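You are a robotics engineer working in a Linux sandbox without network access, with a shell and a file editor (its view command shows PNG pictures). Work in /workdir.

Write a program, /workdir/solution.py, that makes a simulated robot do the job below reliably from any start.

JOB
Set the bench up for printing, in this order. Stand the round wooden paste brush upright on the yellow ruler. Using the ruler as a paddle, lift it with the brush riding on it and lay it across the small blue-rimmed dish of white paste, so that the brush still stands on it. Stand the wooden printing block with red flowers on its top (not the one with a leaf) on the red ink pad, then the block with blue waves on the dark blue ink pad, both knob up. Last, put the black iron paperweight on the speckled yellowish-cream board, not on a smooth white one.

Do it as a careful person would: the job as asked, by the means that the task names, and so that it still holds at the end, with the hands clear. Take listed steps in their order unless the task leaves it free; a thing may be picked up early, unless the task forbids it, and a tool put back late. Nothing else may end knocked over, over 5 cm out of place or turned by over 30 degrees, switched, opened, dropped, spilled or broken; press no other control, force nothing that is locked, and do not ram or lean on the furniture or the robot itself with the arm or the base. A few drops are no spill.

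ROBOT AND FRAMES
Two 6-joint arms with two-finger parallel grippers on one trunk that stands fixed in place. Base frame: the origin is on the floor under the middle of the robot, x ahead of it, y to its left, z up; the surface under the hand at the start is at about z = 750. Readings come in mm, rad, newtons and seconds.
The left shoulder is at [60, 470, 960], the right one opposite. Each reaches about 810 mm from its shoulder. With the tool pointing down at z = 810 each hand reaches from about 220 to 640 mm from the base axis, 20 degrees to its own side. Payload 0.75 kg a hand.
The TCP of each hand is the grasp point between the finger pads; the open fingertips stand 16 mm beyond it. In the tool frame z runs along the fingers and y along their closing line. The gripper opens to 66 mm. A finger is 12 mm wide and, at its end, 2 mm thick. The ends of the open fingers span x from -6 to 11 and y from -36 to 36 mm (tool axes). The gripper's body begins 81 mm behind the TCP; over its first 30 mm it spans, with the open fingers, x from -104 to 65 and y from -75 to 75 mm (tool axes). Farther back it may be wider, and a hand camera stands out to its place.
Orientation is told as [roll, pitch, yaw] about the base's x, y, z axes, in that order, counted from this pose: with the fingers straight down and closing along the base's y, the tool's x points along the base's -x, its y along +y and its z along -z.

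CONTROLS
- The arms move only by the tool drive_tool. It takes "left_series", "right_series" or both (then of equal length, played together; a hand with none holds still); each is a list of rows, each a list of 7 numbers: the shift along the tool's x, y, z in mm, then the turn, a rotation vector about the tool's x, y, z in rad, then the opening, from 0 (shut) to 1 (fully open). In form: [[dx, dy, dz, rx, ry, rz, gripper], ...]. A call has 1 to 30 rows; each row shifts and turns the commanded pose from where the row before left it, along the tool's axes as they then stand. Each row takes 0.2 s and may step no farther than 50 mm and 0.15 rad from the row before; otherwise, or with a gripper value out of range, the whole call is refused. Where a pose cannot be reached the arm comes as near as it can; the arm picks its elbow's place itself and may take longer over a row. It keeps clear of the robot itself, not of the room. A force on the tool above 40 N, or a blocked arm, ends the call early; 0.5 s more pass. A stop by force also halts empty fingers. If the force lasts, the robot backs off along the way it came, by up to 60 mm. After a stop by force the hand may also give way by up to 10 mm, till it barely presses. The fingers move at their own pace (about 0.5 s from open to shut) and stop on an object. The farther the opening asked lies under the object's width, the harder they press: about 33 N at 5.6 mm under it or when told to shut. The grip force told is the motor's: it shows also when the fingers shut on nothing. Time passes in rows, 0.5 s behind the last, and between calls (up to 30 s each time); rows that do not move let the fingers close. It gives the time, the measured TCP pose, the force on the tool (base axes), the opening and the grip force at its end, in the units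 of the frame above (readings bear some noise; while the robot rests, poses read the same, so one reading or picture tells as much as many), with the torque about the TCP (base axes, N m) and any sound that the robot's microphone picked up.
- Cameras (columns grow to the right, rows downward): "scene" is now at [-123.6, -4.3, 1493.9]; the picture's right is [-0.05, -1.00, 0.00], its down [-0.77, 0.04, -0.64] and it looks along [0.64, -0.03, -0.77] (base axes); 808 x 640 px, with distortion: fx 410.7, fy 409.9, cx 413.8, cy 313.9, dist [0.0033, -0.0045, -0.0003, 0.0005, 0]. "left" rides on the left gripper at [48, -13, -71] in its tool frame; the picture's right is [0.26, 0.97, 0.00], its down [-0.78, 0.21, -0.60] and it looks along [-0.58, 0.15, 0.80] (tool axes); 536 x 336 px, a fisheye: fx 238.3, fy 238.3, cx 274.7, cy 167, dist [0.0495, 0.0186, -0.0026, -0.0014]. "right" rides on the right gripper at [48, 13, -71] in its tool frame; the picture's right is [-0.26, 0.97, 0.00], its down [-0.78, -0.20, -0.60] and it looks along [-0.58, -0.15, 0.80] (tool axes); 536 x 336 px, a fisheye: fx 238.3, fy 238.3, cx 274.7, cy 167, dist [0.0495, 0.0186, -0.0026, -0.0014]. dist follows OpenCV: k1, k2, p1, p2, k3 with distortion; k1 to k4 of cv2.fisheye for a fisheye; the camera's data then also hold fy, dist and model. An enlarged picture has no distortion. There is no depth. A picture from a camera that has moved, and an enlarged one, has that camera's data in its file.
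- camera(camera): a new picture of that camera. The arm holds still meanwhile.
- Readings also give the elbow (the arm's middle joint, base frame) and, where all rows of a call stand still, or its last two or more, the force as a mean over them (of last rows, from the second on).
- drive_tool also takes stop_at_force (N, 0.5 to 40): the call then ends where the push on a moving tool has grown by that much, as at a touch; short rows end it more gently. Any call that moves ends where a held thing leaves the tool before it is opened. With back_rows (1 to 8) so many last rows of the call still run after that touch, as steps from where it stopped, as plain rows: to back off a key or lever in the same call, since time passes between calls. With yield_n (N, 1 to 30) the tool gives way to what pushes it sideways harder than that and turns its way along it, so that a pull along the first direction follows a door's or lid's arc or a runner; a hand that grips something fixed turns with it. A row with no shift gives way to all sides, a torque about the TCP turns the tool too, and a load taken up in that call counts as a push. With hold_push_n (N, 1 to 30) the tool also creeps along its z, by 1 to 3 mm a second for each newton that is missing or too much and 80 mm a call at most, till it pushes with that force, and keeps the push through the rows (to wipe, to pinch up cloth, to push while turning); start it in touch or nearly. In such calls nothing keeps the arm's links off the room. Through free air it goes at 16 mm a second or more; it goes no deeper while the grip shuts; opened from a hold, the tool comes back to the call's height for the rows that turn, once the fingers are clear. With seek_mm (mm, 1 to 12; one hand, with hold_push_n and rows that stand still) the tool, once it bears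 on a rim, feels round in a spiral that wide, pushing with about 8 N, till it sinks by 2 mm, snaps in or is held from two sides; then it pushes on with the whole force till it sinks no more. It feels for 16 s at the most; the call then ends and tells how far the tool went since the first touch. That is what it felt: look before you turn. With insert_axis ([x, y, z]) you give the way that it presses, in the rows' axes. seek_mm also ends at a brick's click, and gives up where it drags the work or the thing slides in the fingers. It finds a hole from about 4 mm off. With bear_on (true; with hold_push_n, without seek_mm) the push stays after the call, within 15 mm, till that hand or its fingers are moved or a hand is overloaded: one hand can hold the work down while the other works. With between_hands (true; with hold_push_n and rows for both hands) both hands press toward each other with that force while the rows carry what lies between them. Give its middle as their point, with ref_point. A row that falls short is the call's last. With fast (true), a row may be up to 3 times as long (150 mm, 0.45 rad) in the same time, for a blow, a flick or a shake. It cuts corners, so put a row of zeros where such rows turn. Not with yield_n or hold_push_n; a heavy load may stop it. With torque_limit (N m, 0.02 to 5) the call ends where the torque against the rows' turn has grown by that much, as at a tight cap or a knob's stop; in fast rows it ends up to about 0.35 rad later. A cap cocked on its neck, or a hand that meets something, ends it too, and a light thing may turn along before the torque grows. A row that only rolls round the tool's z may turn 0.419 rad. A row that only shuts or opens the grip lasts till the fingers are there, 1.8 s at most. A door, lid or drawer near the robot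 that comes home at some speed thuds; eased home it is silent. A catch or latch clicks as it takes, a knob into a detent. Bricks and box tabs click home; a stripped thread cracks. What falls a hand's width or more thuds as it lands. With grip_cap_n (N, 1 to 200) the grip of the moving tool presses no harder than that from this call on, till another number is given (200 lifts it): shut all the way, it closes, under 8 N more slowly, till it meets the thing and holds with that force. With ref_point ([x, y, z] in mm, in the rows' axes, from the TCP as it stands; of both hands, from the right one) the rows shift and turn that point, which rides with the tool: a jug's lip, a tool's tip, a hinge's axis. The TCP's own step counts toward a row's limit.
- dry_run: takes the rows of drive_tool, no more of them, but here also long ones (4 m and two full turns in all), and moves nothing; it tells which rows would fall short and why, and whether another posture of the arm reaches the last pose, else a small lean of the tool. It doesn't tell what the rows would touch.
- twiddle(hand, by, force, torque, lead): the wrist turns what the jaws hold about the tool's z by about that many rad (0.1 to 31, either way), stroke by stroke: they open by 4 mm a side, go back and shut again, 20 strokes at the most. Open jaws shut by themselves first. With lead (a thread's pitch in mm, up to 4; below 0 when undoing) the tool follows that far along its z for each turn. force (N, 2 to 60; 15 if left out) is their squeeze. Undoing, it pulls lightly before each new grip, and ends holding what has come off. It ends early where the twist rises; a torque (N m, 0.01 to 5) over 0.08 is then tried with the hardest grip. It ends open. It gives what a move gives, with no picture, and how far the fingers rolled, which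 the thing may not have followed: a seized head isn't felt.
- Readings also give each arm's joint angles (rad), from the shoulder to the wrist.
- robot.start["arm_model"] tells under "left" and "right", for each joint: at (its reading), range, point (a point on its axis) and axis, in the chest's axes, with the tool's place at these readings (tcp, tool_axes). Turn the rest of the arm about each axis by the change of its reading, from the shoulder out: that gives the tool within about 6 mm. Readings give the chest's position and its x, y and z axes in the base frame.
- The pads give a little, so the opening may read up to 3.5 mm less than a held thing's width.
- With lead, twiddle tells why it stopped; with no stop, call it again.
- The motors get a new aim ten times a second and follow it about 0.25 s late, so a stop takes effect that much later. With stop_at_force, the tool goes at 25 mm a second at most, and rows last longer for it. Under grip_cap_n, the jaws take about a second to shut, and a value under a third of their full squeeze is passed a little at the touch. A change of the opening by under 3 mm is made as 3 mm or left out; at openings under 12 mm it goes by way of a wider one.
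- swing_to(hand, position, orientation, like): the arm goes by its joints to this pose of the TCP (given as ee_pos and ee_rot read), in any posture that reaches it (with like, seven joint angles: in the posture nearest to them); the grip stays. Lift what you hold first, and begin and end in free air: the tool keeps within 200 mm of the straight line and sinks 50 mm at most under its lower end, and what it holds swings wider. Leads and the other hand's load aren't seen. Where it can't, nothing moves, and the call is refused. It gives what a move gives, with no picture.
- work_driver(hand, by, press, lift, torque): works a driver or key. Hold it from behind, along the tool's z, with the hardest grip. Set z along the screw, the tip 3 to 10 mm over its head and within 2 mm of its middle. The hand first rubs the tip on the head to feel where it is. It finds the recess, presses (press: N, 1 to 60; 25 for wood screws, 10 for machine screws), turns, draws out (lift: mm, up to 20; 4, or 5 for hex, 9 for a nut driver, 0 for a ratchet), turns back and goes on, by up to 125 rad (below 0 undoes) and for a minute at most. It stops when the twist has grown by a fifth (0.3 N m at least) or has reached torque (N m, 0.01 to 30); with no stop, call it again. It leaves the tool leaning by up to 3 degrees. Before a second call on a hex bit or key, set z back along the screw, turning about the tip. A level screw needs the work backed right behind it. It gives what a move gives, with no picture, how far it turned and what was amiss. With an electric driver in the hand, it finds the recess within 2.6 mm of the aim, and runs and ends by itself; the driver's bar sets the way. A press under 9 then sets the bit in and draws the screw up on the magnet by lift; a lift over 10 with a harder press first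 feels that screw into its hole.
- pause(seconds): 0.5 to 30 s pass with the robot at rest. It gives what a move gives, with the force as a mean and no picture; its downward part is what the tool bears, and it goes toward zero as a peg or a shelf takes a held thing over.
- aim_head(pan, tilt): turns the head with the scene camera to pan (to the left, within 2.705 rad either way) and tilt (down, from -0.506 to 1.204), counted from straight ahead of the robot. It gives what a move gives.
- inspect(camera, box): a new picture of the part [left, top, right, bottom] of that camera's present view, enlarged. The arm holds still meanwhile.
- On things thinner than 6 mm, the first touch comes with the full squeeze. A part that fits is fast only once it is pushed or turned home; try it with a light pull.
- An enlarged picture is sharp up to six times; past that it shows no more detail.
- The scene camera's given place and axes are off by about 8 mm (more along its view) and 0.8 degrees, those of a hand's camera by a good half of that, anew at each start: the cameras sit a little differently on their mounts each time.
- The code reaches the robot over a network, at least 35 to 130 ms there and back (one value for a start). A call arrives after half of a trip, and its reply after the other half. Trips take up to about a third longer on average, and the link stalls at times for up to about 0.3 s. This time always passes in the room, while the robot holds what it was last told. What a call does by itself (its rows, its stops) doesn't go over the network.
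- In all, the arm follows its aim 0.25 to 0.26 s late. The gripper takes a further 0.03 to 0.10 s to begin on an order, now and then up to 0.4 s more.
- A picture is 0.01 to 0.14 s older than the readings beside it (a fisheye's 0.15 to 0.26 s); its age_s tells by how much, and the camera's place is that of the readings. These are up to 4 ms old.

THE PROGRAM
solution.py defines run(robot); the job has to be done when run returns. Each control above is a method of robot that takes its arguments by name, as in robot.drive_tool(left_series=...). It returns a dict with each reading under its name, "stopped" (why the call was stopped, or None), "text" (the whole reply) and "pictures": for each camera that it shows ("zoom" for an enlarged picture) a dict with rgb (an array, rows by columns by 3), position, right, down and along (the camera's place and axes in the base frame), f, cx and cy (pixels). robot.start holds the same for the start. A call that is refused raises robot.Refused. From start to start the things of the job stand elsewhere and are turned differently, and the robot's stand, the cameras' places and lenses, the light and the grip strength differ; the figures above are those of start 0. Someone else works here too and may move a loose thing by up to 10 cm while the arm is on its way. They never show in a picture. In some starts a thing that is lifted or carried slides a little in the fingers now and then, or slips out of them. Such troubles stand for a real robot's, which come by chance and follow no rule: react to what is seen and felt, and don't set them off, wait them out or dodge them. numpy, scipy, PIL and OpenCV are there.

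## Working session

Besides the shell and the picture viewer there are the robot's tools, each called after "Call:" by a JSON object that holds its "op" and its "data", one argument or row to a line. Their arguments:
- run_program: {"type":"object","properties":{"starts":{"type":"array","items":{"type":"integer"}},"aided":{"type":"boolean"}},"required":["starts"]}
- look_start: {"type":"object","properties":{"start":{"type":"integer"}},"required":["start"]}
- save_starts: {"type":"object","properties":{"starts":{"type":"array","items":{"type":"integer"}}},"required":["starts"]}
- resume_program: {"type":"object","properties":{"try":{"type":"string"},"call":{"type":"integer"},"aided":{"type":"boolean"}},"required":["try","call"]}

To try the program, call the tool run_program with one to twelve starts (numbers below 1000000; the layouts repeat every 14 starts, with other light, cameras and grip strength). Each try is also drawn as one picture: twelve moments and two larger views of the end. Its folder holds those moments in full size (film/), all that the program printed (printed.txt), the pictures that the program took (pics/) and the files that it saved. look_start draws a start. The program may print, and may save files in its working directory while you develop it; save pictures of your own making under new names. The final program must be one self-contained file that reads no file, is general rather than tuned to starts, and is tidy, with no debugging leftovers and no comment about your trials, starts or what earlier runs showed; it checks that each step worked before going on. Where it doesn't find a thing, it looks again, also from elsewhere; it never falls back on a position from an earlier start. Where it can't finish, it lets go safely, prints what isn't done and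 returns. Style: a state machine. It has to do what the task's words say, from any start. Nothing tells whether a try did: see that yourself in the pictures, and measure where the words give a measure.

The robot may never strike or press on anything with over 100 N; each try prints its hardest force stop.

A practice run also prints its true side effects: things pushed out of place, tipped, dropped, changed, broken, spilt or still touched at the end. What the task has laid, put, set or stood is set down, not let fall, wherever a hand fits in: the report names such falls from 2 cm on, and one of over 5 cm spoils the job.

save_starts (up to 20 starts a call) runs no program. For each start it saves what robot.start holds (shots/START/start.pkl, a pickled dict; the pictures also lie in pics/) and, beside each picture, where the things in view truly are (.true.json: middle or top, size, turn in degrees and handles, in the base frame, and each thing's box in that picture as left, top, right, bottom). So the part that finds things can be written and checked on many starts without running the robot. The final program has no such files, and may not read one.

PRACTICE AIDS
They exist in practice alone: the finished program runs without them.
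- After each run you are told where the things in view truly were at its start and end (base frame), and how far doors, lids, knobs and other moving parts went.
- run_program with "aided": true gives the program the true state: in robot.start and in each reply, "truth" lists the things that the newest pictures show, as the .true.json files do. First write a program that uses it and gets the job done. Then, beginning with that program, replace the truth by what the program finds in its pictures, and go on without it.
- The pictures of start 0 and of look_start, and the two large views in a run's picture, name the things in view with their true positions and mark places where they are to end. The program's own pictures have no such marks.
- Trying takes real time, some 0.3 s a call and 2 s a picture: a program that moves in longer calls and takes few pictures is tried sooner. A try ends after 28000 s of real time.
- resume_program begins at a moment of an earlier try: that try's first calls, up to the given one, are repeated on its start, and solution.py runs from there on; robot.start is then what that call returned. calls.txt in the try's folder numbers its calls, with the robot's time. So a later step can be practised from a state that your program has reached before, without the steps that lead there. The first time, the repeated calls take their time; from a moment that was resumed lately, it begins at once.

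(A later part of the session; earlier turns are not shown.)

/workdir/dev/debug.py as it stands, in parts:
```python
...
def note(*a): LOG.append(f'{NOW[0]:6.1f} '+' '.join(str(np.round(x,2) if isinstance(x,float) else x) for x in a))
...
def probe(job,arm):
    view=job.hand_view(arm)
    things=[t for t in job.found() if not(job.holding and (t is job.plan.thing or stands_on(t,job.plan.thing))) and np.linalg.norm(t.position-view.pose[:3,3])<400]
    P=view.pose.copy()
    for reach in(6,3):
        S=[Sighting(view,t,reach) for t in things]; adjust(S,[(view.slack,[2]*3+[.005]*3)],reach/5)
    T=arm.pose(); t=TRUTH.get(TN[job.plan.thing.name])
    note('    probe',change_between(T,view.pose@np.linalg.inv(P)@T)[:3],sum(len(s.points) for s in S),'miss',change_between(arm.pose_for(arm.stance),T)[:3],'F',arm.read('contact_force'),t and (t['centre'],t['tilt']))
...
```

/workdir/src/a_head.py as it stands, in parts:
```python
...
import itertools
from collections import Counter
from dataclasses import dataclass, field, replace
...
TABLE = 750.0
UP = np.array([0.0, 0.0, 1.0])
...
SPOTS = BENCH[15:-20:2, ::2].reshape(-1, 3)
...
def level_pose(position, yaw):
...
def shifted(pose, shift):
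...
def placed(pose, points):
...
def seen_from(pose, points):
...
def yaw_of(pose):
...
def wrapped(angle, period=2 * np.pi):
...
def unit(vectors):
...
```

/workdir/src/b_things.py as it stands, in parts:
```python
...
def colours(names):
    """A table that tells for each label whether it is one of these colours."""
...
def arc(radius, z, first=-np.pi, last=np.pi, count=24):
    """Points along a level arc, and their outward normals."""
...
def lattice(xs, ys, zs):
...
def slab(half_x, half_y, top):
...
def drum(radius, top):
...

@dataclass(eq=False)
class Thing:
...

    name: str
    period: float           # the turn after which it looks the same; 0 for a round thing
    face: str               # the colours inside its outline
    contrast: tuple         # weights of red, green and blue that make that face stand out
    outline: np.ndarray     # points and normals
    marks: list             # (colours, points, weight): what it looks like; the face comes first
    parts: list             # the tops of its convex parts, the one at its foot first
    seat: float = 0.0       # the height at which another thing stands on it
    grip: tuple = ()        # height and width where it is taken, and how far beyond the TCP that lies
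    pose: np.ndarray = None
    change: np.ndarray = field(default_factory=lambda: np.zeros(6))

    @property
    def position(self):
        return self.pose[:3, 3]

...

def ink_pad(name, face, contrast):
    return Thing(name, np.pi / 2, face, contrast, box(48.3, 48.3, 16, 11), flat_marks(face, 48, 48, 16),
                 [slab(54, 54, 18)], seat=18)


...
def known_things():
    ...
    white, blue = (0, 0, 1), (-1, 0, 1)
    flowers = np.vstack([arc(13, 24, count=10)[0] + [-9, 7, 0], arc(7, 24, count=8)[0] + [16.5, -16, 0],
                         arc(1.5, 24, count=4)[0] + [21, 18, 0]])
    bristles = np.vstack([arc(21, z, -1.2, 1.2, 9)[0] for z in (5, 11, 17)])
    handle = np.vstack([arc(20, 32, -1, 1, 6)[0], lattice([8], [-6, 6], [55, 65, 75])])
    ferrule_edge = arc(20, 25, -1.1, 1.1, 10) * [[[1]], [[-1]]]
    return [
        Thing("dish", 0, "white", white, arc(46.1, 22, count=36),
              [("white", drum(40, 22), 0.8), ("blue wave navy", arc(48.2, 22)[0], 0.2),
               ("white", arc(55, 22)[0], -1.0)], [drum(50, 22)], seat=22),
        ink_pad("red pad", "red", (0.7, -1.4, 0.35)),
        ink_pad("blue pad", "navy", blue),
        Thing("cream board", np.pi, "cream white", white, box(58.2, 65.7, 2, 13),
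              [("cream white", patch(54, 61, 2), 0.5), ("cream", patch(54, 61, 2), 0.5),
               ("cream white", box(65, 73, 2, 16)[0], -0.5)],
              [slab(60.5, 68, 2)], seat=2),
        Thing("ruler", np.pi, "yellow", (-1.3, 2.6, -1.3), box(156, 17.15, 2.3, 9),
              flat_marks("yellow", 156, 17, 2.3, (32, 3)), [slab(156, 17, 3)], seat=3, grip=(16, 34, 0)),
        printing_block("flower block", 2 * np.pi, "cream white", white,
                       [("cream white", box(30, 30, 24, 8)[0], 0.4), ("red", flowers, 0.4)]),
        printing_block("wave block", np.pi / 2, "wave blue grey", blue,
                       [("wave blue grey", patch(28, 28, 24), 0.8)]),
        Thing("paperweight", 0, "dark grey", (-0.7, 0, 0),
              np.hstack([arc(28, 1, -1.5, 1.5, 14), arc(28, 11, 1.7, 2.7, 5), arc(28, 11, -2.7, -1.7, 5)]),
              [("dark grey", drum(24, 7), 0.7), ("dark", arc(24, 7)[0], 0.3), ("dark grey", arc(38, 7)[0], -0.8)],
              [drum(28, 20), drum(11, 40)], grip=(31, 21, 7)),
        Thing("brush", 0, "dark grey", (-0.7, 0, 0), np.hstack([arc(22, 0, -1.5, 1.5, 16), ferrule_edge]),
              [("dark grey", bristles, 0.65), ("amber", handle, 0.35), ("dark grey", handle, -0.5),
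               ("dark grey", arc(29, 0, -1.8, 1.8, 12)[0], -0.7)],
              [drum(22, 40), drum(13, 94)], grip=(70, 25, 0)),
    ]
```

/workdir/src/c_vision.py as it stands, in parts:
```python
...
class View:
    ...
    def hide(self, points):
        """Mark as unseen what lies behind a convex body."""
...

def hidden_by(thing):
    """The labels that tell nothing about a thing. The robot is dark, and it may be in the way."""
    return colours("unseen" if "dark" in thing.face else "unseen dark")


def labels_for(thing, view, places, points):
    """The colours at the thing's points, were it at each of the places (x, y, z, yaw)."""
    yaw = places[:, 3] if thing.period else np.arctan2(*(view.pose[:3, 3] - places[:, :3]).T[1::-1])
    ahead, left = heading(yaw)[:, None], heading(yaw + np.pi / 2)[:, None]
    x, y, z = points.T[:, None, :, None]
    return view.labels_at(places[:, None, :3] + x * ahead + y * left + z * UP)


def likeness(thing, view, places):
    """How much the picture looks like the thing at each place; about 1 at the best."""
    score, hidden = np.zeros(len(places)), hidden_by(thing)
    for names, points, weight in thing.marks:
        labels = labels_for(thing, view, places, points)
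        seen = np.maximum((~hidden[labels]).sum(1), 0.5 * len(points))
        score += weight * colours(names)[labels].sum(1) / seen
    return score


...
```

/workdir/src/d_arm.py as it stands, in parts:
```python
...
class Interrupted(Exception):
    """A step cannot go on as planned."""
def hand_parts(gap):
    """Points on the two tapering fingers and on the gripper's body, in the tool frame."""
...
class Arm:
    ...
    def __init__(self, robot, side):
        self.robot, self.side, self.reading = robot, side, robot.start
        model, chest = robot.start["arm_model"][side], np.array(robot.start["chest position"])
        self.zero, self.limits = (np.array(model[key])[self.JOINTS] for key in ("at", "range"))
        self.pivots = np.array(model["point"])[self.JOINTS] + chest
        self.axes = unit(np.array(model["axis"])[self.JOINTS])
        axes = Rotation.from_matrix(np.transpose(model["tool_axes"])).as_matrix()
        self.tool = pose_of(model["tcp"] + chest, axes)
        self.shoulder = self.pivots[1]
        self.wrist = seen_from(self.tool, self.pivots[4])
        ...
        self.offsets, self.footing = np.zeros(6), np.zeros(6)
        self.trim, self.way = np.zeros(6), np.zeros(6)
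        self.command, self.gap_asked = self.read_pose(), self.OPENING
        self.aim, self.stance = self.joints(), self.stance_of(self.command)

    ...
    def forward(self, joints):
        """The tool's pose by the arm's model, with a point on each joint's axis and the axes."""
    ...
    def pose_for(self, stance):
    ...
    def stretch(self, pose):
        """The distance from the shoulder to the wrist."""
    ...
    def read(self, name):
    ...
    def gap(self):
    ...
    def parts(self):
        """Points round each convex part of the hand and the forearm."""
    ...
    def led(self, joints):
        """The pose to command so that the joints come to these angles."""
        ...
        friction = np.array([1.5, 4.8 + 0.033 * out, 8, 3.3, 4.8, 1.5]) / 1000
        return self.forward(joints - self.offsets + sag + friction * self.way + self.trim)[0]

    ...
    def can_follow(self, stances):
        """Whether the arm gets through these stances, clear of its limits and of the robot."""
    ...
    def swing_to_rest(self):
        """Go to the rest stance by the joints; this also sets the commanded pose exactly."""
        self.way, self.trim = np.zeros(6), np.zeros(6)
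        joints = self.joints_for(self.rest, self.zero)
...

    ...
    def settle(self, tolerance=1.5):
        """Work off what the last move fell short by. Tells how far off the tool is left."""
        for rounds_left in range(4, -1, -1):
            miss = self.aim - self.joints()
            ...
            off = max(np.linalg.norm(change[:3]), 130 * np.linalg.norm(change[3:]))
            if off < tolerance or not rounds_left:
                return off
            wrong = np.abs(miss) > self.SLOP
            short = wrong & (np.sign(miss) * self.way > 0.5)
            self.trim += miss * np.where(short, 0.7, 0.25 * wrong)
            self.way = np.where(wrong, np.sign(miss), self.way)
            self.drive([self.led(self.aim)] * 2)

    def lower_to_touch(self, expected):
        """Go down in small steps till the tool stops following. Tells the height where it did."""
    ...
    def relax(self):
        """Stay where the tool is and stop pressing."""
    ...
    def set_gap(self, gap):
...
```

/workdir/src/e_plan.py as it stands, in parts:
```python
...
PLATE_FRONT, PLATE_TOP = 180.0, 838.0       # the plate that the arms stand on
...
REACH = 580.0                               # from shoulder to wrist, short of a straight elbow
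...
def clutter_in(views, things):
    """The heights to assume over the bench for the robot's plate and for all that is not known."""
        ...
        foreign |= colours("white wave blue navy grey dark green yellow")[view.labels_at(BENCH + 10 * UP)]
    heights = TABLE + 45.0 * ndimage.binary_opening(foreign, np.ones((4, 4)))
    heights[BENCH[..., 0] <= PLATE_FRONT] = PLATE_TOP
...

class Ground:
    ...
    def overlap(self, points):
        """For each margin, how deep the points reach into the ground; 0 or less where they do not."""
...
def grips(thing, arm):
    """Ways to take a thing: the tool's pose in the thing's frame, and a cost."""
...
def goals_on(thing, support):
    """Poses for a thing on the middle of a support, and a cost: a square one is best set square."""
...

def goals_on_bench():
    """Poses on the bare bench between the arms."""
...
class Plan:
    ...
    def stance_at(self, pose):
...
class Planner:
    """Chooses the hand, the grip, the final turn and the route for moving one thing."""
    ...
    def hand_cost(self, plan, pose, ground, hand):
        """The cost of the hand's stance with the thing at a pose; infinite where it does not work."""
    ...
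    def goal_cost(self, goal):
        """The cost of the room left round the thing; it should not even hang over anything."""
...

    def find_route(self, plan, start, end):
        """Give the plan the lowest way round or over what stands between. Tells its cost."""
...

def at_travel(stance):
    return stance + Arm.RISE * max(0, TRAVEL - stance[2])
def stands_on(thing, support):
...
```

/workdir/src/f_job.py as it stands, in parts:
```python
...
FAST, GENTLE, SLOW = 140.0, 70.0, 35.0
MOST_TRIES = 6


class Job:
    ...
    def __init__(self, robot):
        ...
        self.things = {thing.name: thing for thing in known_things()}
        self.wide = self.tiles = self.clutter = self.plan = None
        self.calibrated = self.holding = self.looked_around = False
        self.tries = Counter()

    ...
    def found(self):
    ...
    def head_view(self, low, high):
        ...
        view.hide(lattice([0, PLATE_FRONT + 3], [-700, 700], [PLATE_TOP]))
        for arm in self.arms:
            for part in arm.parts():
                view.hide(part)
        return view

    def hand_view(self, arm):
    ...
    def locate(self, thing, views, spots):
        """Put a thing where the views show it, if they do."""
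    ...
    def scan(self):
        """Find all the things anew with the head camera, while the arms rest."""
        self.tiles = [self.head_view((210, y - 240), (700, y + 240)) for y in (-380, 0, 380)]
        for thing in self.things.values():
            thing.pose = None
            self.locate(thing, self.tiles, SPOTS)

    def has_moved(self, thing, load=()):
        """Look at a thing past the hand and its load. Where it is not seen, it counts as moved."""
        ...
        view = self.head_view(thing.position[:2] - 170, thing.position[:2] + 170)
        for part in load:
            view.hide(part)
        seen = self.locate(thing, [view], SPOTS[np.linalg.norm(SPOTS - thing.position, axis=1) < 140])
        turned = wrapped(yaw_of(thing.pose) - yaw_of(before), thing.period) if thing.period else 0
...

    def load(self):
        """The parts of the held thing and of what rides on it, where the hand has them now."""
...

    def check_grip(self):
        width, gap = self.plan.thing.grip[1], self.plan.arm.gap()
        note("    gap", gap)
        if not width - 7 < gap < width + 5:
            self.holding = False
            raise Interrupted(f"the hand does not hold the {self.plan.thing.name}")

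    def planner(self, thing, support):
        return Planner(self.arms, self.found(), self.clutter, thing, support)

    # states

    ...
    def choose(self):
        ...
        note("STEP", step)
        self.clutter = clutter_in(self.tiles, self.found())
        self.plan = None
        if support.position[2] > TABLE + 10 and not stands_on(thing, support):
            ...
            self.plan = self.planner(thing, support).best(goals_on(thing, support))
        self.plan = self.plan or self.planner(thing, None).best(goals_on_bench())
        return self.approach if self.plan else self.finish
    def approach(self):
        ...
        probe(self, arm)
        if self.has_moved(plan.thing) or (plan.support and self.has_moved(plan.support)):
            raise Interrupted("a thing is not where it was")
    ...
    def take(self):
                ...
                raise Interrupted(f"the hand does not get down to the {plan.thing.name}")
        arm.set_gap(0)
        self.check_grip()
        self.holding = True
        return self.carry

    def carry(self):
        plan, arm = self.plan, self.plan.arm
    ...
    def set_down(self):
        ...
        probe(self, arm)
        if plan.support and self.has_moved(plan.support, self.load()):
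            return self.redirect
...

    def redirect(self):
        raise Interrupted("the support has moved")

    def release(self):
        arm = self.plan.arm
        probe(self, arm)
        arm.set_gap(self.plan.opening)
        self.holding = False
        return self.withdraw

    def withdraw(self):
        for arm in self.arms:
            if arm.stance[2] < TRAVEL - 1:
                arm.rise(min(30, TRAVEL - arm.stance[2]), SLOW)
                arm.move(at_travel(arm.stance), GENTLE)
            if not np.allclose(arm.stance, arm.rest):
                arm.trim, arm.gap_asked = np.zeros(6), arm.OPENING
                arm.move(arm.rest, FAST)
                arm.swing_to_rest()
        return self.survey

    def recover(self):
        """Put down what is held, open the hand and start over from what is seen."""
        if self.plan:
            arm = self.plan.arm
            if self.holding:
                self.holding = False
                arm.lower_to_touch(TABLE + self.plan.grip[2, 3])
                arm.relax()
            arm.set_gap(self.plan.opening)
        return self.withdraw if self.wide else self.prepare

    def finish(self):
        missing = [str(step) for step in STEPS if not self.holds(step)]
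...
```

Call:
{"op": "run_program", "data": {
  "starts": [15],
  "aided": true
}}

```text
start 15: the program ran to its end; ended at 374 s after 232 calls; force stops 0; side effects: none; picture: runs/008_start15/film.png
truly, at the start (base frame, mm): round paste brush middle [422.0, 121.0, 797.0], turned 146.0 degrees; ruler middle [320.0, 18.0, 751.0], turned 95.0 degrees; dish of rice paste middle [450.0, 19.0, 761.0], turned -81.0 degrees; plum printing block middle [337.0, -239.0, 786.0], turned -152.0 degrees; red pigment pad middle [512.0, -306.0, 759.0], turned -140.0 degrees; wave printing block middle [394.0, -116.0, 786.0], turned -99.0 degrees; indigo pigment pad middle [540.0, -110.0, 759.0], turned -90.0 degrees; iron paperweight middle [234.0, 124.0, 770.0], turned -34.0 degrees; rough cream art board middle [415.0, 300.0, 751.0], turned 178.0 degrees; sponge middle [550.0, 165.0, 766.0]; kitchen scale tare button middle [624.0, -125.0, 769.0], slid to -0.0 (shut 0.0, open 2.0); rinsing bowl middle [730.0, 180.0, 784.0], turned -90.0 degrees; blank art board middle [560.0, 460.0, 751.0], turned -92.0 degrees
truly, at the end (base frame, mm): round paste brush middle [446.0, 15.0, 822.0], turned -121.0 degrees; ruler middle [449.0, 14.0, 773.0], turned -165.0 degrees; dish of rice paste middle [450.0, 19.0, 761.0], turned -81.0 degrees; plum printing block middle [337.0, -239.0, 786.0], turned -152.0 degrees; red pigment pad middle [512.0, -306.0, 759.0], turned -140.0 degrees; wave printing block middle [394.0, -116.0, 786.0], turned -99.0 degrees; indigo pigment pad middle [540.0, -110.0, 759.0], turned -90.0 degrees; iron paperweight middle [234.0, 124.0, 770.0], turned -34.0 degrees; rough cream art board middle [415.0, 300.0, 751.0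], turned 178.0 degrees; pink cards in an open sleeve middle [320.0, -550.0, 751.0], turned -90.0 degrees; blue wave gift box lid middle [540.0, -540.0, 779.0], turned -88.0 degrees; blue wave gift box middle [540.0, -540.0, 770.0], turned -88.0 degrees; blank art board middle [560.0, 460.0, 751.0], turned -92.0 degrees; blank art board middle [560.0, 610.0, 751.0], turned -87.0 degrees; wave paper offcut middle [540.0, 725.0, 750.0], turned -6.0 degrees; cream pulp coaster middle [540.0, 820.0, 751.0], turned -85.0 degrees
truly, parts that move: kitchen scale tare button slides from 0 (shut) to 2 (open) mm: -0 at the start, -0 to -0 on the way, -0 at the end; middle bench drawer slides from 0 (shut) to 360 (open) mm: 0 at the start, 0 to 0 on the way, 0 at the end; right bench drawer slides from 0 (shut) to 360 (open) mm: 0 at the start, 0 to 0 on the way, 0 at the end; sealer arm turns from -28 (shut) to 0 (open) degrees: -28 at the start, -28 to -28 on the way, -28 at the end; sealer timer dial turns from -60 (shut) to 60 (open) degrees: -60 at the start, -60 to -60 on the way, -60 at the end
237 In state redirect: the support has moved
374 Not done: the ruler on the dish; the flower block on the red pad; the wave block on the blue pad; the paperweight on the cream board.
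```

```bash
cd /workdir; grep -v "locate\|state" runs/008_start15/log.txt | cut -c1-220; grep -n "locate" runs/008_start15/log.txt | sed -n '28,40p;47,75p'
```

```text
 118.9   fit [np.int64(256), np.int64(456), np.int64(421)] 1149
 118.9 STEP the brush on the ruler
 118.9   plan left 1.6 [ -0.77 499.66 820.    -0.     0.15] [ -1.05 518.5  823.     0.1    0.15] lift 19 2 stretch 473 493 d 0.0
 154.8     probe [ 0.06 -0.26 -0.08] 72 miss [ 1.45 -0.61  0.76] F [-10.7  10.7  -0.3] ([422.0, 121.0, 797.0], 0)
 160.1     settle 0.91
 161.5     gap 23.8
 163.0     settle 0.93
 163.0     gap 23.8
 165.9     gap 23.8
 166.9     settle 1.02
 166.9     gap 23.8
 167.9     probe [-0.2  -0.1   0.12] 39 miss [ 0.54  0.69 -0.79] F [ 0.7 -2.   4.7] ([320.0, 19.0, 809.0], 0)
 169.5     touch 6.7 -0.5
 170.7     touch 5.4 0.2
 171.7     touch 2.9 -0.3
 172.6     touch 1.0 -0.2
 173.6     touch -0.7 0.1
 174.6     touch -0.8 2.0
 175.5     touch -0.9 3.9
 177.5     probe [-0.55 -0.44 -0.1 ] 33 miss [0.41 0.1  0.31] F [ 0.1  1.2 -3.1] ([321.0, 18.0, 800.0], 0)
 189.3 STEP the ruler on the dish
 189.3   plan left 11.0 [ -0.96 434.28 766.    -0.53   0.  ] [ -1.01 558.74 788.     1.28   0.  ] lift 89 2 stretch 434 560 d 95.0
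 203.8     probe [-0.34 -0.18  0.72] 52 miss [-1.04 -0.09 -1.42] F [0.  0.  4.3] ([320.0, 18.0, 751.0], 0)
 207.8     settle 0.78
 208.8     touch 7.8 1.1
 209.8     touch 5.8 1.1
 210.9     touch 2.6 -0.1
 211.9     touch 1.7 0.9
 212.9     touch 0.5 1.8
 213.8     touch 0.4 3.6
 216.2     gap 32.8
 219.5     settle 0.92
 219.5     gap 32.8
 229.3     gap 32.8
 235.7     settle 5.63
 235.7     gap 32.8
 236.8     probe [ 0.44 -0.97 -0.07] 17 miss [-1.81  2.87 -4.96] F [-8.9 14.5  2.1] ([447.0, 20.0, 778.0], 1)
 238.1     touch 25.7 0.6
 239.0     touch 23.7 0.6
 240.0     touch 22.5 1.4
 241.0     touch 22.1 3.0
 241.9     touch 20.2 3.2
 242.9     touch 20.0 4.9
 243.8     touch 18.4 5.3
 244.8     touch 16.7 5.6
 245.8     touch 15.2 6.1
 246.8     touch 13.5 6.4
 247.7     touch 12.2 7.2
 373.5 PRINT Not done: the ruler on the dish; the flower block on the red pad; the wave block on the blue pad; the paperweight on the cream board.
38: 154.8     locate brush 1.0 1.0 [-3.4  1.4  0. ]
39: 154.8     locate ruler 1.0 1.0 [-4.4  1.1  0. ]
51: 167.9     locate ruler 1.0 0.86 [-4.5  1.1  0. ]
63: 189.3     locate dish 1.0 1.0 [-3.4  1.1  0. ]
64: 189.3     locate red pad 1.0 1.0 [-4.5  0.4  0. ]
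65: 189.3     locate blue pad 1.0 0.72 [-4.7  1.   0. ]
66: 189.3     locate cream board 1.0 1.0 [-3.6  2.1  0. ]
67: 189.3     locate ruler 0.9 0.9 [-4.2  1.1  0. ]
68: 189.3     locate flower block 1.03 0.83 [-3.9  0.4  0. ]
69: 189.3     locate wave block 1.0 0.86 [-3.6  0.8  0. ]
70: 189.3     locate paperweight 1.0 0.5 [-5.   1.3  0. ]
71: 189.3     locate brush 1.0 0.96 [-3.7  0.9  0. ]
77: 203.8     locate ruler 0.96 0.62 [-4.4  0.8  0. ]
117: 261.3     locate wave block 1.0 0.86 [-3.6  0.8  0. ]
118: 261.3     locate paperweight 1.0 0.5 [-5.   1.2  0. ]
119: 261.3     locate brush 1.0 0.73 [ 14.5   1.6 -22. ]
122: 373.5     locate dish 0.65 0.08 [ 79.8 -98.    0. ]
123: 373.5     locate dish 0.64 0.06 [ 78.2 539.    0. ]
```

View /workdir/runs/008_start15/film.png

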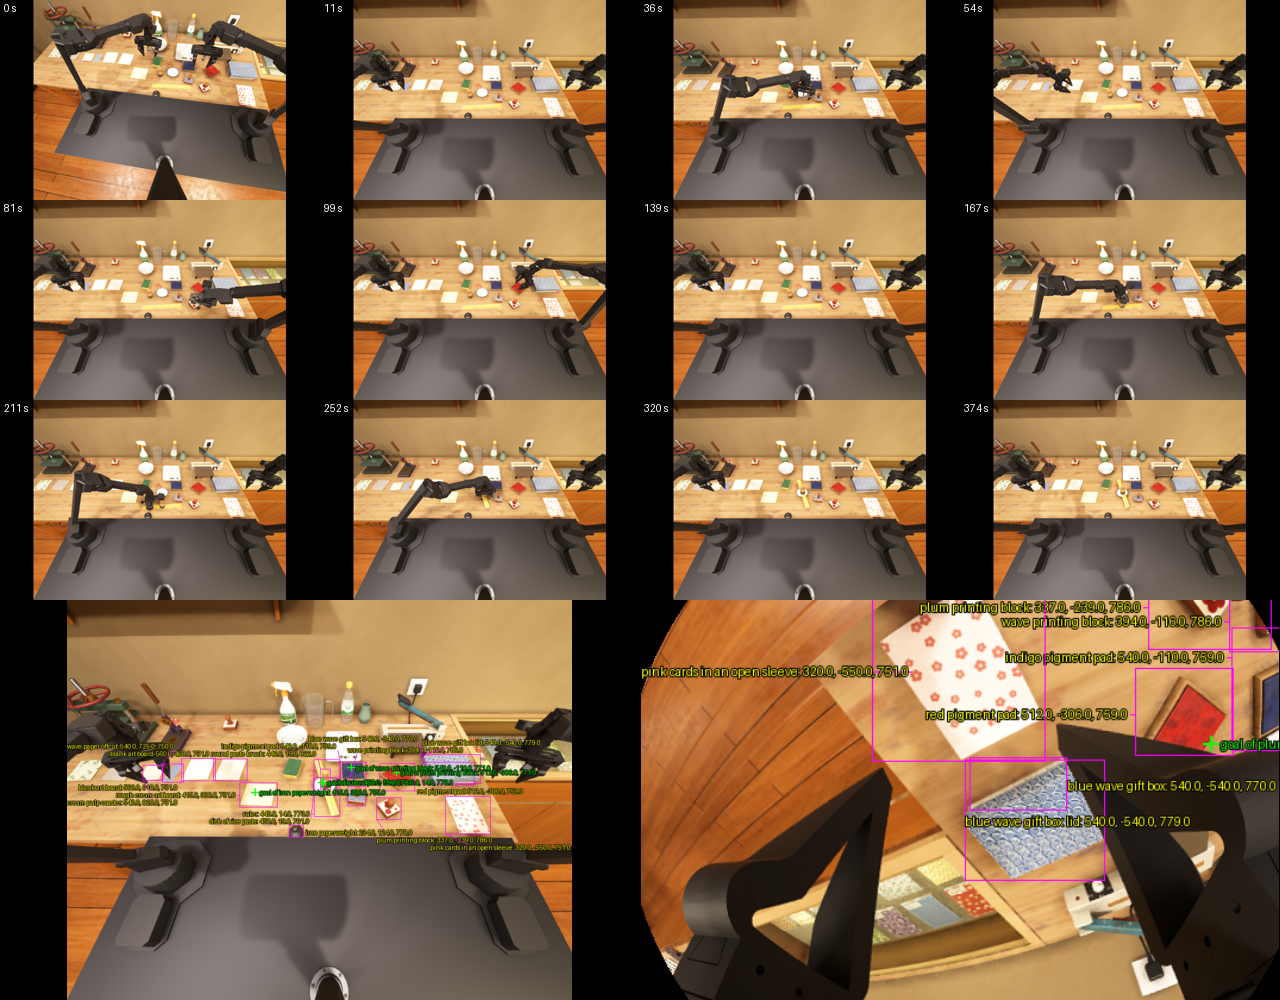

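```bash
cd /workdir; wc -l src/*.py dev/debug.py; python - <<'E'
def sub(p,*pairs):
    s=open(p).read()
    for a,b in pairs:
        assert s.count(a)==1,(p,a,s.count(a)); s=s.replace(a,b)
    open(p,'w').write(s)
def between(p,a,b,new):
    s=open(p).read(); i=s.index(a); j=s.index(b,i) if b else len(s); open(p,'w').write(s[:i]+new+s[j:])
open('dev/ed.py','w').write('''def sub(p,*pairs):
    p='/workdir/src/'+p; s=open(p).read()
    for a,b in pairs:
        assert s.count(a)==1,(p,a,s.count(a)); s=s.replace(a,b)
    open(p,'w').write(s)
def between(p,a,b,new):
    p='/workdir/src/'+p; s=open(p).read(); i=s.index(a); j=s.index(b,i) if b else len(s); open(p,'w').write(s[:i]+new+s[j:])
''')
sub('src/b_things.py',
('''    seat: float = 0.0 ''','''    cover: str = "dark"     # colours that may lie over it; the robot is dark
    seat: float = 0.0 '''),
('def ink_pad(name, face, contrast):','def ink_pad(name, face, contrast, cover):'),
('[slab(54, 54, 18)], seat=18)','[slab(54, 54, 18)], "dark brown stain white " + cover, seat=18)'),
('ink_pad("red pad", "red", (0.7, -1.4, 0.35))','ink_pad("red pad", "red", (0.7, -1.4, 0.35), "cream")'),
('ink_pad("blue pad", "navy", blue)','ink_pad("blue pad", "navy", blue, "wave grey")'),
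('''[("white", drum(40, 22), 0.8), ("blue wave navy", arc(48.2, 22)[0], 0.2),
               ("white", arc(55, 22)[0], -1.0)], [drum(50, 22)], seat=22)''','''[("white", arc(40, 22, count=32)[0], 0.8), ("blue wave navy", arc(48.2, 22)[0], 0.2),
               ("white", arc(55, 22)[0], -1.0)], [drum(50, 22)], "dark yellow amber", seat=22)'''),
('[slab(60.5, 68, 2)], seat=2)','[slab(60.5, 68, 2)], "dark grey", seat=2)'),
('[slab(156, 17, 3)], seat=3,','[slab(156, 17, 3)], "dark amber", seat=3,'),
('[drum(28, 20), drum(11, 40)], grip','[drum(28, 20), drum(11, 40)], "", grip'),
('[drum(22, 40), drum(13, 94)], grip','[drum(22, 40), drum(13, 94)], "", grip'))
between('src/c_vision.py','def hidden_by','def labels_for','')
sub('src/c_vision.py',('hidden_by(thing)','colours("unseen " + thing.cover)'),('0.5 * len(points))','0.4 * len(points))'))
sub('src/d_arm.py',
('        self.trim, self.way = np.zeros(6), np.zeros(6)\n        self.command,','        self.way = np.zeros(6)          # for each joint, from -1 (last went down) to 1 (up)\n        self.trim = np.zeros((2, 6))    # learnt lead for going down and for going up\n        self.command,'),
('''        return self.forward(joints - self.offsets + sag + friction * self.way + self.trim)[0]''','''        trim = self.trim[0] + (self.trim[1] - self.trim[0]) * (1 + self.way) / 2
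        return self.forward(joints - self.offsets + sag + friction * self.way + trim)[0]'''),
('self.way, self.trim = np.zeros(6), np.zeros(6)','self.way, self.trim = np.zeros(6), np.zeros((2, 6))'),
('for rounds_left in range(4, -1, -1)','for rounds_left in range(5, -1, -1)'),
('''            short = wrong & (np.sign(miss) * self.way > 0.5)
            self.trim += miss * np.where(short, 0.7, 0.25 * wrong)
''','''            self.trim += 0.8 * miss * wrong * [self.way < -0.5, self.way > 0.5]
'''),
('''            if off < tolerance or not rounds_left:''','''            note("      s", round(off, 1), (miss * 1000).round(), self.way.round(1))
            if off < tolerance or not rounds_left:'''))
sub('src/e_plan.py',('TABLE + 45.0 *','TABLE + 38.0 *'))
between('src/e_plan.py','def goals_on_bench','@dataclass','''def goals_on_bench(wish):
    """Poses on the bare bench; the nearer to the wished point, the cheaper."""
    places = np.vstack([lattice(range(270, 471, 40), range(-300, 301, 60), [TABLE]), [*wish[:2], TABLE]])
    for place, step in itertools.product(places, range(0, 360, 30)):
        yield level_pose(place, np.radians(step)), np.linalg.norm((place - wish)[:2]) / 40


''')
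between('src/e_plan.py','    def find_route','def at_travel','''    def find_route(self, plan):
        """Give the plan the lowest way round or over what stands between. Tells its cost."""
        arm, first = plan.arm, []
        start, end = plan.stance_at(self.thing.pose), plan.stance_at(plan.goal)
        under_plate = PLATE_FRONT + 25 - placed(self.thing.pose, self.foot)[:, 0].min()
        if under_plate > 0:
            first = [start + arm.RISE * 12, plan.stance_at(shifted(self.thing.pose, [under_plate, 0, 12]))]
            start = first[1].copy()
        moving = np.vstack(hand_parts(self.thing.grip[1]) + [seen_from(plan.grip, self.foot)])
        moving = moving[placed(arm.pose_for(start), moving)[:, 2] < start[2] + 110]
        best, level, lowest = np.inf, min(start[2], end[2]), max(start[2], end[2]) + 12
        start[2] = end[2] = level
        sideways = np.array([-(end - start)[1], (end - start)[0] * start[1]])
        sideways = np.r_[unit(sideways) / [start[1], 1], 0, 0, 0]
        for bulge, early in itertools.product((0, -60, 60, -130, 130), (0, -0.45, 0.45)):
            via = (start + end) / 2 + bulge * sideways + [0, 0, 0, early * (end - start)[3], 0]
            poses = [arm.pose_for(stance) for leg in ((start, via), (via, end)) for stance in np.linspace(*leg, 14)]
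            swept = np.vstack([placed(pose, moving) for pose in poses])
            lift = max(self.after.overlap(swept)[1] + 12, lowest - level)
            cost = lift / 15 + 4 * (lift > 52) + abs(bulge) / 100 + abs(early)
            if cost < best and max(arm.stretch(shifted(pose, UP * lift)) for pose in poses) < REACH + 10:
                corners = [start, via, end] if bulge or early else [start, end]
                best, plan.route = cost, first + [corner + arm.RISE * lift for corner in corners]
            if best < (lowest - level) / 15 + 0.5:
                break
        return best

    def choices(self, goals, held):
        """Plans without a route and their costs, the cheapest first and few of each sort."""
        goals = sorted(((goal, cost + self.goal_cost(goal)) for goal, cost in goals), key=lambda pair: pair[1])
        goals = [pair for pair in goals[:72] if pair[1] < np.inf]
        takes = [(held.arm, held.grip, 0)] if held else [
            (arm, *grip) for arm in self.arms for grip in grips(self.thing, arm)]
        sorts = defaultdict(list)
        for arm, grip, cost in takes:
            plan = Plan(arm, self.thing, self.support, grip, None)
            hand = np.vstack(hand_parts(plan.opening))
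            cost += 0 if held else self.hand_cost(plan, self.thing.pose, self.before, hand)
            for goal, extra in goals if cost < np.inf else []:
                turned = wrapped(yaw_of(goal) - yaw_of(self.thing.pose))
                total = cost + extra + 0.3 * abs(turned) + self.hand_cost(plan, goal, self.after, hand)
                if total < np.inf:
                    sorts[arm.side, round(grip[0, 3] / 150), round(turned / 0.4)].append((total, replace(plan, goal=goal)))
        return cheapest([choice for sort in sorts.values() for choice in cheapest(sort)[:3]])

    def best(self, goals, held=None):
        """The cheapest plan that the arm can follow, or None. A plan under way keeps its grip."""
        routed = [(cost + self.find_route(plan), plan) for cost, plan in self.choices(goals, held)[:40]]
        for cost, plan in cheapest(routed):
            start, end = plan.stance_at(self.thing.pose), plan.stance_at(plan.goal)
            before = [] if held else [at_travel(start), start]
            if cost < np.inf and plan.arm.can_follow(before + plan.route + [end, at_travel(end)]):
                note("  plan", plan.arm.side, round(cost, 1), start, end, "lift", round(plan.route[-1][2] - start[2]), len(plan.route), "stretch", round(plan.arm.stretch(plan.arm.pose_for(start))), round(plan.arm.stretch(plan.arm.pose_for(end))), "d", plan.grip[0, 3].round())
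                return plan
        return None


def cheapest(choices):
    return sorted(choices, key=lambda choice: choice[0])


''')
sub('src/a_head.py',('import Counter','import Counter, defaultdict'))
sub('src/f_job.py',
('        self.calibrated = self.holding = self.looked_around = False\n','        self.calibrated = self.looked_around = False\n        self.load = {}          # what the hand carries, with its pose in the tool frame\n        self.taken_from = None\n'),
('''        for arm in self.arms:
            for part in arm.parts():
                view.hide(part)
        return view
''','''        for part in itertools.chain(*(arm.parts() for arm in self.arms), *map(solid, self.load)):
            view.hide(part)
        return view
'''),
('''        """Find all the things anew with the head camera, while the arms rest."""''','''        """Find anew, with the head camera, all the things that are not in the hand."""'''),
('''        for thing in self.things.values():
            thing.pose = None
            self.locate(thing, self.tiles, SPOTS)
''','''        for thing in self.things.values():
            if thing not in self.load:
                thing.pose = None
                self.locate(thing, self.tiles, SPOTS)
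'''),
('def has_moved(self, thing, load=()):','def has_moved(self, thing):'),
('''        for part in load:
            view.hide(part)
''',''),
('''        self.plan = self.plan or self.planner(thing, None).best(goals_on_bench())''','''        self.plan = self.plan or self.planner(thing, None).best(goals_on_bench(BETWEEN_ARMS))'''),
('''        self.clutter = clutter_in(self.tiles, self.found())\n''',''),
('return Planner(self.arms, self.found(), self.clutter, thing, support)','return Planner(self.arms, self.found(), clutter_in(self.tiles, self.found()), thing, support)'),
('self.wide = self.tiles = self.clutter = self.plan','self.wide = self.tiles = self.plan'),
('MOST_TRIES = 6\n','MOST_TRIES = 6\nBETWEEN_ARMS = np.array([300.0, 0.0, TABLE])\n'),
('''        arm.set_gap(0)
        self.check_grip()
        self.holding = True
''','''        arm.set_gap(0)
        self.taken_from, into_tool = plan.thing.position, np.linalg.inv(plan.thing.pose @ plan.grip)
        self.load = {thing: into_tool @ thing.pose for thing in self.found()
                     if thing is plan.thing or stands_on(thing, plan.thing)}
        self.check_grip()
'''),
('self.has_moved(plan.support, self.load())','self.has_moved(plan.support)'),
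('        arm.set_gap(self.plan.opening)\n        self.holding = False\n','        arm.set_gap(self.plan.opening)\n        self.load = {}\n'),
('arm.trim, arm.gap_asked = np.zeros(6), arm.OPENING','arm.gap_asked = arm.OPENING'))
between('src/f_job.py','    def load(self)','    def planner','''    def check_grip(self):
        """Make sure that the load is still in the hand, and note where it is now."""
        arm, thing = self.plan.arm, self.plan.thing
        note("    gap", arm.gap())
        if not -7 < arm.gap() - thing.grip[1] < 5:
            self.load = {}
            raise Interrupted(f"the hand does not hold the {thing.name}")
        for thing, in_tool in self.load.items():
            thing.pose = arm.pose_for(arm.stance) @ in_tool

''')
between('src/f_job.py','    def redirect','    def release','''    def redirect(self):
        """Plan anew with the load in the hand: to its support, or else to the bench."""
        plan = self.plan
        self.tries["redirections"] += 1
        if self.tries["redirections"] > MOST_TRIES:
            return self.let_go
        self.check_grip()
        self.scan()
        new = None
        if plan.support and plan.support.pose is not None:
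            new = self.planner(plan.thing, plan.support).best(goals_on(plan.thing, plan.support), plan)
        new = new or self.planner(plan.thing, None).best(goals_on_bench(self.taken_from), plan)
        self.plan = new or plan
        return self.carry if new else self.let_go

    def let_go(self):
        """Set the load down right where it is."""
        arm, self.load = self.plan.arm, {}
        arm.lower_to_touch(TABLE + self.plan.grip[2, 3])
        arm.relax()
        return self.release

''')
between('src/f_job.py','    def recover','    def finish','''    def recover(self):
        """Go on with the load if there is one; else clear the bench and start over from what is seen."""
        if self.load:
            return self.redirect
        if self.plan:
            self.plan.arm.set_gap(self.plan.opening)
        return self.withdraw if self.wide else self.prepare

''')
E
sed -i 's/not(job.holding and (t is job.plan.thing or stands_on(t,job.plan.thing)))/t not in job.load/' dev/debug.py; dev/build.sh
cat > dev/lg.sh <<'E'
#!/bin/bash
# short log of runs: lg.sh NNN [pattern]
for d in /workdir/runs/$1*; do echo "== $d"; grep -E "${2:-STEP|plan|PRINT|STOP|DRY|fit}" $d/log.txt | cut -c1-${3:-200}; done
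E
chmod +x dev/lg.sh
```

```text
   92 src/a_head.py
  139 src/b_things.py
  272 src/c_vision.py
  231 src/d_arm.py
  183 src/e_plan.py
  310 src/f_job.py
   35 dev/debug.py
 1262 total
1287 solution.py
```

Call:
{"op": "run_program", "data": {
  "starts": [15,16],
  "aided": true
}}

```text
start 15: the program ran to its end; ended at 388 s after 244 calls; force stops 0; side effects: none; picture: runs/009_start15/film.png
truly, at the start (base frame, mm): round paste brush middle [422.0, 121.0, 797.0], turned 146.0 degrees; ruler middle [320.0, 18.0, 751.0], turned 95.0 degrees; dish of rice paste middle [450.0, 19.0, 761.0], turned -81.0 degrees; plum printing block middle [337.0, -239.0, 786.0], turned -152.0 degrees; red pigment pad middle [512.0, -306.0, 759.0], turned -140.0 degrees; wave printing block middle [394.0, -116.0, 786.0], turned -99.0 degrees; indigo pigment pad middle [540.0, -110.0, 759.0], turned -90.0 degrees; iron paperweight middle [234.0, 124.0, 770.0], turned -34.0 degrees; rough cream art board middle [415.0, 300.0, 751.0], turned 178.0 degrees; sponge middle [550.0, 165.0, 766.0]; kitchen scale tare button middle [624.0, -125.0, 769.0], slid to -0.0 (shut 0.0, open 2.0); rinsing bowl middle [730.0, 180.0, 784.0], turned -90.0 degrees; blank art board middle [560.0, 460.0, 751.0], turned -92.0 degrees
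truly, at the end (base frame, mm): round paste brush middle [358.0, 60.0, 800.0], turned -94.0 degrees; ruler middle [357.0, 61.0, 751.0], turned -150.0 degrees; dish of rice paste middle [450.0, 19.0, 761.0], turned -81.0 degrees; plum printing block middle [337.0, -239.0, 786.0], turned -152.0 degrees; red pigment pad middle [512.0, -306.0, 759.0], turned -140.0 degrees; wave printing block middle [394.0, -116.0, 786.0], turned -99.0 degrees; indigo pigment pad middle [540.0, -110.0, 759.0], turned -90.0 degrees; iron paperweight middle [234.0, 124.0, 770.0], turned -34.0 degrees; rough cream art board middle [415.0, 300.0, 751.0], turned 178.0 degrees; pink cards in an open sleeve middle [320.0, -550.0, 751.0], turned -90.0 degrees; blue wave gift box lid middle [540.0, -540.0, 779.0], turned -88.0 degrees; blue wave gift box middle [540.0, -540.0, 770.0], turned -88.0 degrees; blank art board middle [560.0, 610.0, 751.0], turned -87.0 degrees; blank art board middle [560.0, 460.0, 751.0], turned -92.0 degrees; wave paper offcut middle [540.0, 725.0, 750.0], turned -6.0 degrees; cream pulp coaster middle [540.0, 820.0, 751.0], turned -85.0 degrees
truly, parts that move: kitchen scale tare button slides from 0 (shut) to 2 (open) mm: -0 at the start, -0 to -0 on the way, -0 at the end; right bench drawer slides from 0 (shut) to 360 (open) mm: 0 at the start, 0 to 0 on the way, 0 at the end; middle bench drawer slides from 0 (shut) to 360 (open) mm: 0 at the start, 0 to 0 on the way, 0 at the end; sealer arm turns from -28 (shut) to 0 (open) degrees: -28 at the start, -28 to -28 on the way, -28 at the end; sealer timer dial turns from -60 (shut) to 60 (open) degrees: -60 at the start, -60 to -60 on the way, -60 at the end
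279 In state approach: a thing is not where it was
304 In state approach: a thing is not where it was
329 In state approach: a thing is not where it was
353 In state approach: a thing is not where it was
377 In state approach: a thing is not where it was
388 Not done: the brush on the ruler; the ruler on the dish; the flower block on the red pad; the wave block on the blue pad; the paperweight on the cream board.

start 16: the program ran to its end; ended at 373 s after 200 calls; force stops 0; side effects: none; picture: runs/009_start16/film.png
truly, at the start (base frame, mm): round paste brush middle [403.0, 55.0, 797.0], turned 14.0 degrees; ruler middle [273.0, -37.0, 751.0], turned -116.0 degrees; dish of rice paste middle [527.0, -22.0, 761.0], turned 171.0 degrees; plum printing block middle [307.0, -309.0, 786.0], turned 2.0 degrees; red pigment pad middle [474.0, -328.0, 759.0], turned 114.0 degrees; wave printing block middle [408.0, -152.0, 786.0], turned -32.0 degrees; indigo pigment pad middle [521.0, -162.0, 759.0], turned 0.0 degrees; iron paperweight middle [327.0, 196.0, 770.0], turned -156.0 degrees; rough cream art board middle [487.0, 259.0, 751.0], turned 163.0 degrees; sponge middle [550.0, 115.0, 766.0]; kitchen scale tare button middle [624.0, -175.0, 769.0], slid to -0.0 (shut 0.0, open 2.0); rinsing bowl middle [730.0, 130.0, 784.0], turned -90.0 degrees; blank art board middle [560.0, 410.0, 751.0], turned -92.0 degrees; kitchen scale middle [710.0, -120.0, 759.0], turned -90.0 degrees; blue wave gift box lid middle [540.0, -590.0, 779.0], turned -88.0 degrees; pink cards in an open sleeve middle [320.0, -600.0, 751.0], turned -90.0 degrees
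truly, at the end (base frame, mm): round paste brush middle [272.0, -37.0, 800.0], turned 2.0 degrees; ruler middle [273.0, -37.0, 751.0], turned -116.0 degrees; dish of rice paste middle [527.0, -22.0, 761.0], turned 171.0 degrees; plum printing block middle [307.0, -309.0, 786.0], turned 2.0 degrees; red pigment pad middle [474.0, -328.0, 759.0], turned 114.0 degrees; wave printing block middle [408.0, -152.0, 786.0], turned -32.0 degrees; indigo pigment pad middle [521.0, -162.0, 759.0], turned 0.0 degrees; iron paperweight middle [327.0, 196.0, 770.0], turned -156.0 degrees; rough cream art board middle [487.0, 259.0, 751.0], turned 163.0 degrees; pink cards in an open sleeve middle [320.0, -600.0, 751.0], turned -90.0 degrees; blue wave gift box lid middle [540.0, -590.0, 779.0], turned -88.0 degrees; blue wave gift box middle [540.0, -590.0, 770.0], turned -88.0 degrees; blank art board middle [560.0, 560.0, 751.0], turned -87.0 degrees; wave paper offcut middle [540.0, 675.0, 750.0], turned -6.0 degrees; blank art board middle [560.0, 410.0, 751.0], turned -92.0 degrees; cream pulp coaster middle [540.0, 770.0, 751.0], turned -85.0 degrees
truly, parts that move: kitchen scale tare button slides from 0 (shut) to 2 (open) mm: -0 at the start, -0 to -0 on the way, -0 at the end; middle bench drawer slides from 0 (shut) to 360 (open) mm: 0 at the start, 0 to 0 on the way, 0 at the end; right bench drawer slides from 0 (shut) to 360 (open) mm: 0 at the start, 0 to 0 on the way, 0 at the end; sealer timer dial turns from -60 (shut) to 60 (open) degrees: -60 at the start, -60 to -60 on the way, -60 at the end; sealer arm turns from -28 (shut) to 0 (open) degrees: -28 at the start, -28 to -28 on the way, -28 at the end
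213 In state approach: a thing is not where it was
242 In state approach: a thing is not where it was
271 In state approach: a thing is not where it was
300 In state approach: a thing is not where it was
329 In state approach: a thing is not where it was
359 In state approach: a thing is not where it was
372 Not done: the ruler on the dish; the flower block on the red pad; the wave block on the blue pad; the paperweight on the cream board.
```

```bash
cd /workdir; for s in 15 16; do awk '/STEP the ruler/{f=1} f' runs/009_start$s/log.txt | grep -v touch | awk '/state (survey|redirect)/{n++} n<3' | grep -v "pad\|board\|block\|paperw" | cut -c1-190 | head -52; echo; done; ls runs/009_start15/pics | wc -l; ls runs/009_start15/pics | sed -n '30,70p' | tr '\n' ' '
```

```text
 188.8 STEP the ruler on the dish
 188.8   plan left 14.7 [ -0.96 433.58 766.    -0.52   0.  ] [ -1.02 557.78 788.     1.28   0.  ] lift 85 2 stretch 434 559 d 95.0
 188.8 state approach
 201.8       s 1.1 [-0.  1. -5.  2.  8.  3.] [ 0.4  1.   1.  -1.  -1.  -0.5]
 202.9     probe [-0.32  0.05  0.87] 47 miss [-0.14  0.75 -1.35] F [ 0.4 -1.7  4.5] ([320.0, 18.0, 751.0], 0)
 202.9     locate ruler 0.96 0.63 [-5.8  0.9  0. ]
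 202.9     locate dish 0.94 0.39 [-5.4  1.2  0. ]
 202.9 state take
 205.1       s 0.7 [-0.  2. -6.  2.  7.  1.] [ 0.3  1.   1.  -1.  -1.  -0.4]
 205.1     settle 0.74
 213.3     gap 32.8
 213.3 state carry
 216.6       s 0.9 [-0. -4.  4. -0. -5.  2.] [ 0.4 -1.  -1.   1.   1.   0.8]
 216.6     settle 0.94
 216.6     gap 32.8
 226.4     gap 32.8
 226.4 state set_down
 228.7       s 2.5 [-2. -2. -3. -3.  4. -4.] [ 0.8  1.   1.   0.9 -1.   1. ]
 229.7       s 3.2 [-4. -4. 10. -2. -4. -5.] [ 0.8 -1.  -1.   0.9  1.   1. ]
 230.7       s 2.5 [-3. -0.  1. -2. -5. -5.] [-1.  -1.   1.   0.9  1.   1. ]
 231.6       s 1.3 [-0.  1.  0. -2. -6. -4.] [-1.  -1.   1.   0.9 -1.   1. ]
 231.6     settle 1.33
 231.6     gap 32.8
 232.7     probe [ 0.22 -0.41 -0.73] 13 miss [-0.86  0.24  1.18] F [ 0.3 -0.7 -7. ] ([449.0, 20.0, 783.0], 1)
 232.7 state redirect
 232.7     gap 32.8
 232.7     locate dish 0.66 0.08 [104.5 411.7   0. ]
 232.7   plan left 5.0 [ -1.02 557.78 798.     1.28   0.  ] [ -1.14 502.58 766.     1.67   0.  ] lift 12 2 stretch 559 503 d 95.0
 232.7 state carry
 238.4       s 1.0 [ 1. -1. -2. -4.  4. -2.] [-0.9 -1.  -1.   0.9  1.   1. ]
 238.4     settle 1.0
 238.4     gap 32.8
 240.6     gap 32.8
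 240.6 state set_down
 242.3       s 1.1 [ 3. -1.  2. -2. -4.  2.] [ 0.8  1.   1.   0.4 -1.   1. ]
 242.3     settle 1.07
 242.3     gap 32.8
 243.4     probe [-0.38  0.06 -0.53] 8 miss [ 0.65  0.94 -0.47] F [ 1.1 -2.7  3.9] ([356.0, 60.0, 759.0], 1)
 251.3 state release
 252.3     probe [ 0.82 -0.11 -0.85] 6 miss [0.88 0.6  0.21] F [ 2.6 -5.6 -2.4] ([357.0, 61.0, 752.0], 0)
 253.8 state withdraw
 265.1 state survey
 265.1     locate dish 0.98 1.0 [-5.3  1.1  0. ]
 265.1     locate ruler 1.0 0.36 [-146.4  -81.5    0. ]
 265.1     locate brush 1.0 0.88 [-3.1  1.5 -3. ]
 265.1 state choose
 265.1 STEP the brush on the ruler
 265.1   plan left 17.5 [ -0.95 503.97 820.     1.2    0.15] [ -1.27 513.2  823.     1.27   0.15] lift 100 2 stretch 497 509 d 0.0
 265.1 state approach
 277.9       s 1.5 [-0. -2. -2.  3.  4. -4.] [ 0.9  1.   1.  -1.  -1.   1. ]
 278.9     probe [ 0.18 -0.33 -0.13] 70 miss [ 0.33  0.25 -1.92] F [ 1.2 -0.7  5.5] ([358.0, 60.0, 800.0], 0)
 278.9     locate brush 1.0 1.0 [-3.3  1.5 -3. ]

 196.3 STEP the ruler on the dish
 196.3   plan left 2.3 [ -1.03 493.63 766.    -1.     0.  ] [ -0.93 482.61 766.    -1.16   0.  ] lift 24 4 stretch 494 483 d 95.0
 196.3 state approach
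 211.5       s 0.6 [-0. -1.  2.  4. -1.  0.] [ 1.   1.   1.  -1.  -1.  -0.8]
 212.6     probe [-0.68 -0.33  0.49] 50 miss [ 0.53  0.1  -0.46] F [ 0.9 -3.3  5.2] ([273.0, -37.0, 751.0], 0)
 212.6     locate ruler 0.81 0.23 [-3.6 -8.2  0. ]
 212.6     locate ruler 0.79 0.23 [-31.2 -64.4   0. ]
 212.6     locate ruler 0.62 0.23 [ -58.2 -119.4    0. ]
 212.6 PRINT In state approach: a thing is not where it was
 212.6 state recover
 214.6 state withdraw
 225.6 state survey
 225.6     locate dish 1.0 0.89 [ 0.5 -1.2  0. ]
 225.6     locate ruler 0.91 0.67 [ 0.2 -1.   0. ]
 225.6     locate brush 1.0 0.96 [ 1.2 -1.7  0. ]
 225.6 state choose
 225.6 STEP the ruler on the dish
 225.6   plan left 2.3 [ -1.03 493.63 766.    -1.     0.  ] [ -0.93 482.61 766.    -1.16   0.  ] lift 24 4 stretch 494 483 d 95.0
 225.6 state approach
 240.8       s 1.2 [ 0. -2.  4.  5. -0.  1.] [ 1.   1.   1.  -1.  -1.  -0.8]
 241.9     probe [-0.39 -0.53  0.42] 51 miss [ 0.94  0.03 -0.67] F [ 1.7 -3.4  5.1] ([273.0, -37.0, 751.0], 0)
 241.9     locate ruler 0.79 0.23 [ -6.3 -13.9   0. ]
 241.9     locate ruler 0.79 0.24 [-44.2 -90.9   0. ]
 241.9 PRINT In state approach: a thing is not where it was
 241.9 state recover
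 243.7 state withdraw
 254.7 state survey
 254.7     locate dish 1.0 0.89 [ 0.5 -1.2  0. ]
 254.7     locate ruler 0.91 0.67 [ 0.1 -1.   0. ]
 254.7     locate brush 1.0 0.96 [ 1.2 -1.7  0. ]
 254.7 state choose
 254.7 STEP the ruler on the dish
 254.7   plan left 2.3 [ -1.03 493.64 766.    -1.     0.  ] [ -0.93 482.61 766.    -1.16   0.  ] lift 24 4 stretch 494 483 d 95.0
 254.7 state approach
 270.1       s 1.1 [-2.  0. -4.  6.  8.  0.] [ 1.   1.   1.  -1.  -1.  -0.8]
 271.1     probe [-0.32 -0.36  0.64] 49 miss [-0.22 -0.05 -1.37] F [ 1.9 -3.1  4.4] ([273.0, -37.0, 751.0], 0)
 271.1     locate ruler 0.79 0.23 [ -6.3 -13.9   0. ]
 271.1     locate ruler 0.79 0.24 [-44.2 -90.9   0. ]
 271.1 PRINT In state approach: a thing is not where it was
 271.1 state recover
 273.0 state withdraw

162
049_left.png 055_right.json 055_right.png 060_right.json 060_right.png 065_right.json 065_right.png 070_right.json 070_right.png 075_right.json 075_right.png 080_right.json 080_right.png 085_right.json 085_right.png 090_right.json 090_right.png 093_zoom.json 093_zoom.png 094_zoom.json 094_zoom.png 095_zoom.json 095_zoom.png 096_zoom.json 096_zoom.png 098_zoom.json 098_zoom.png 099_zoom.json 099_zoom.png 107_left.json 107_left.png 108_zoom.json 108_zoom.png 109_zoom.json 109_zoom.png 117_left.json 117_left.png 118_zoom.json 118_zoom.png 130_left.json 130_left.png 
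```

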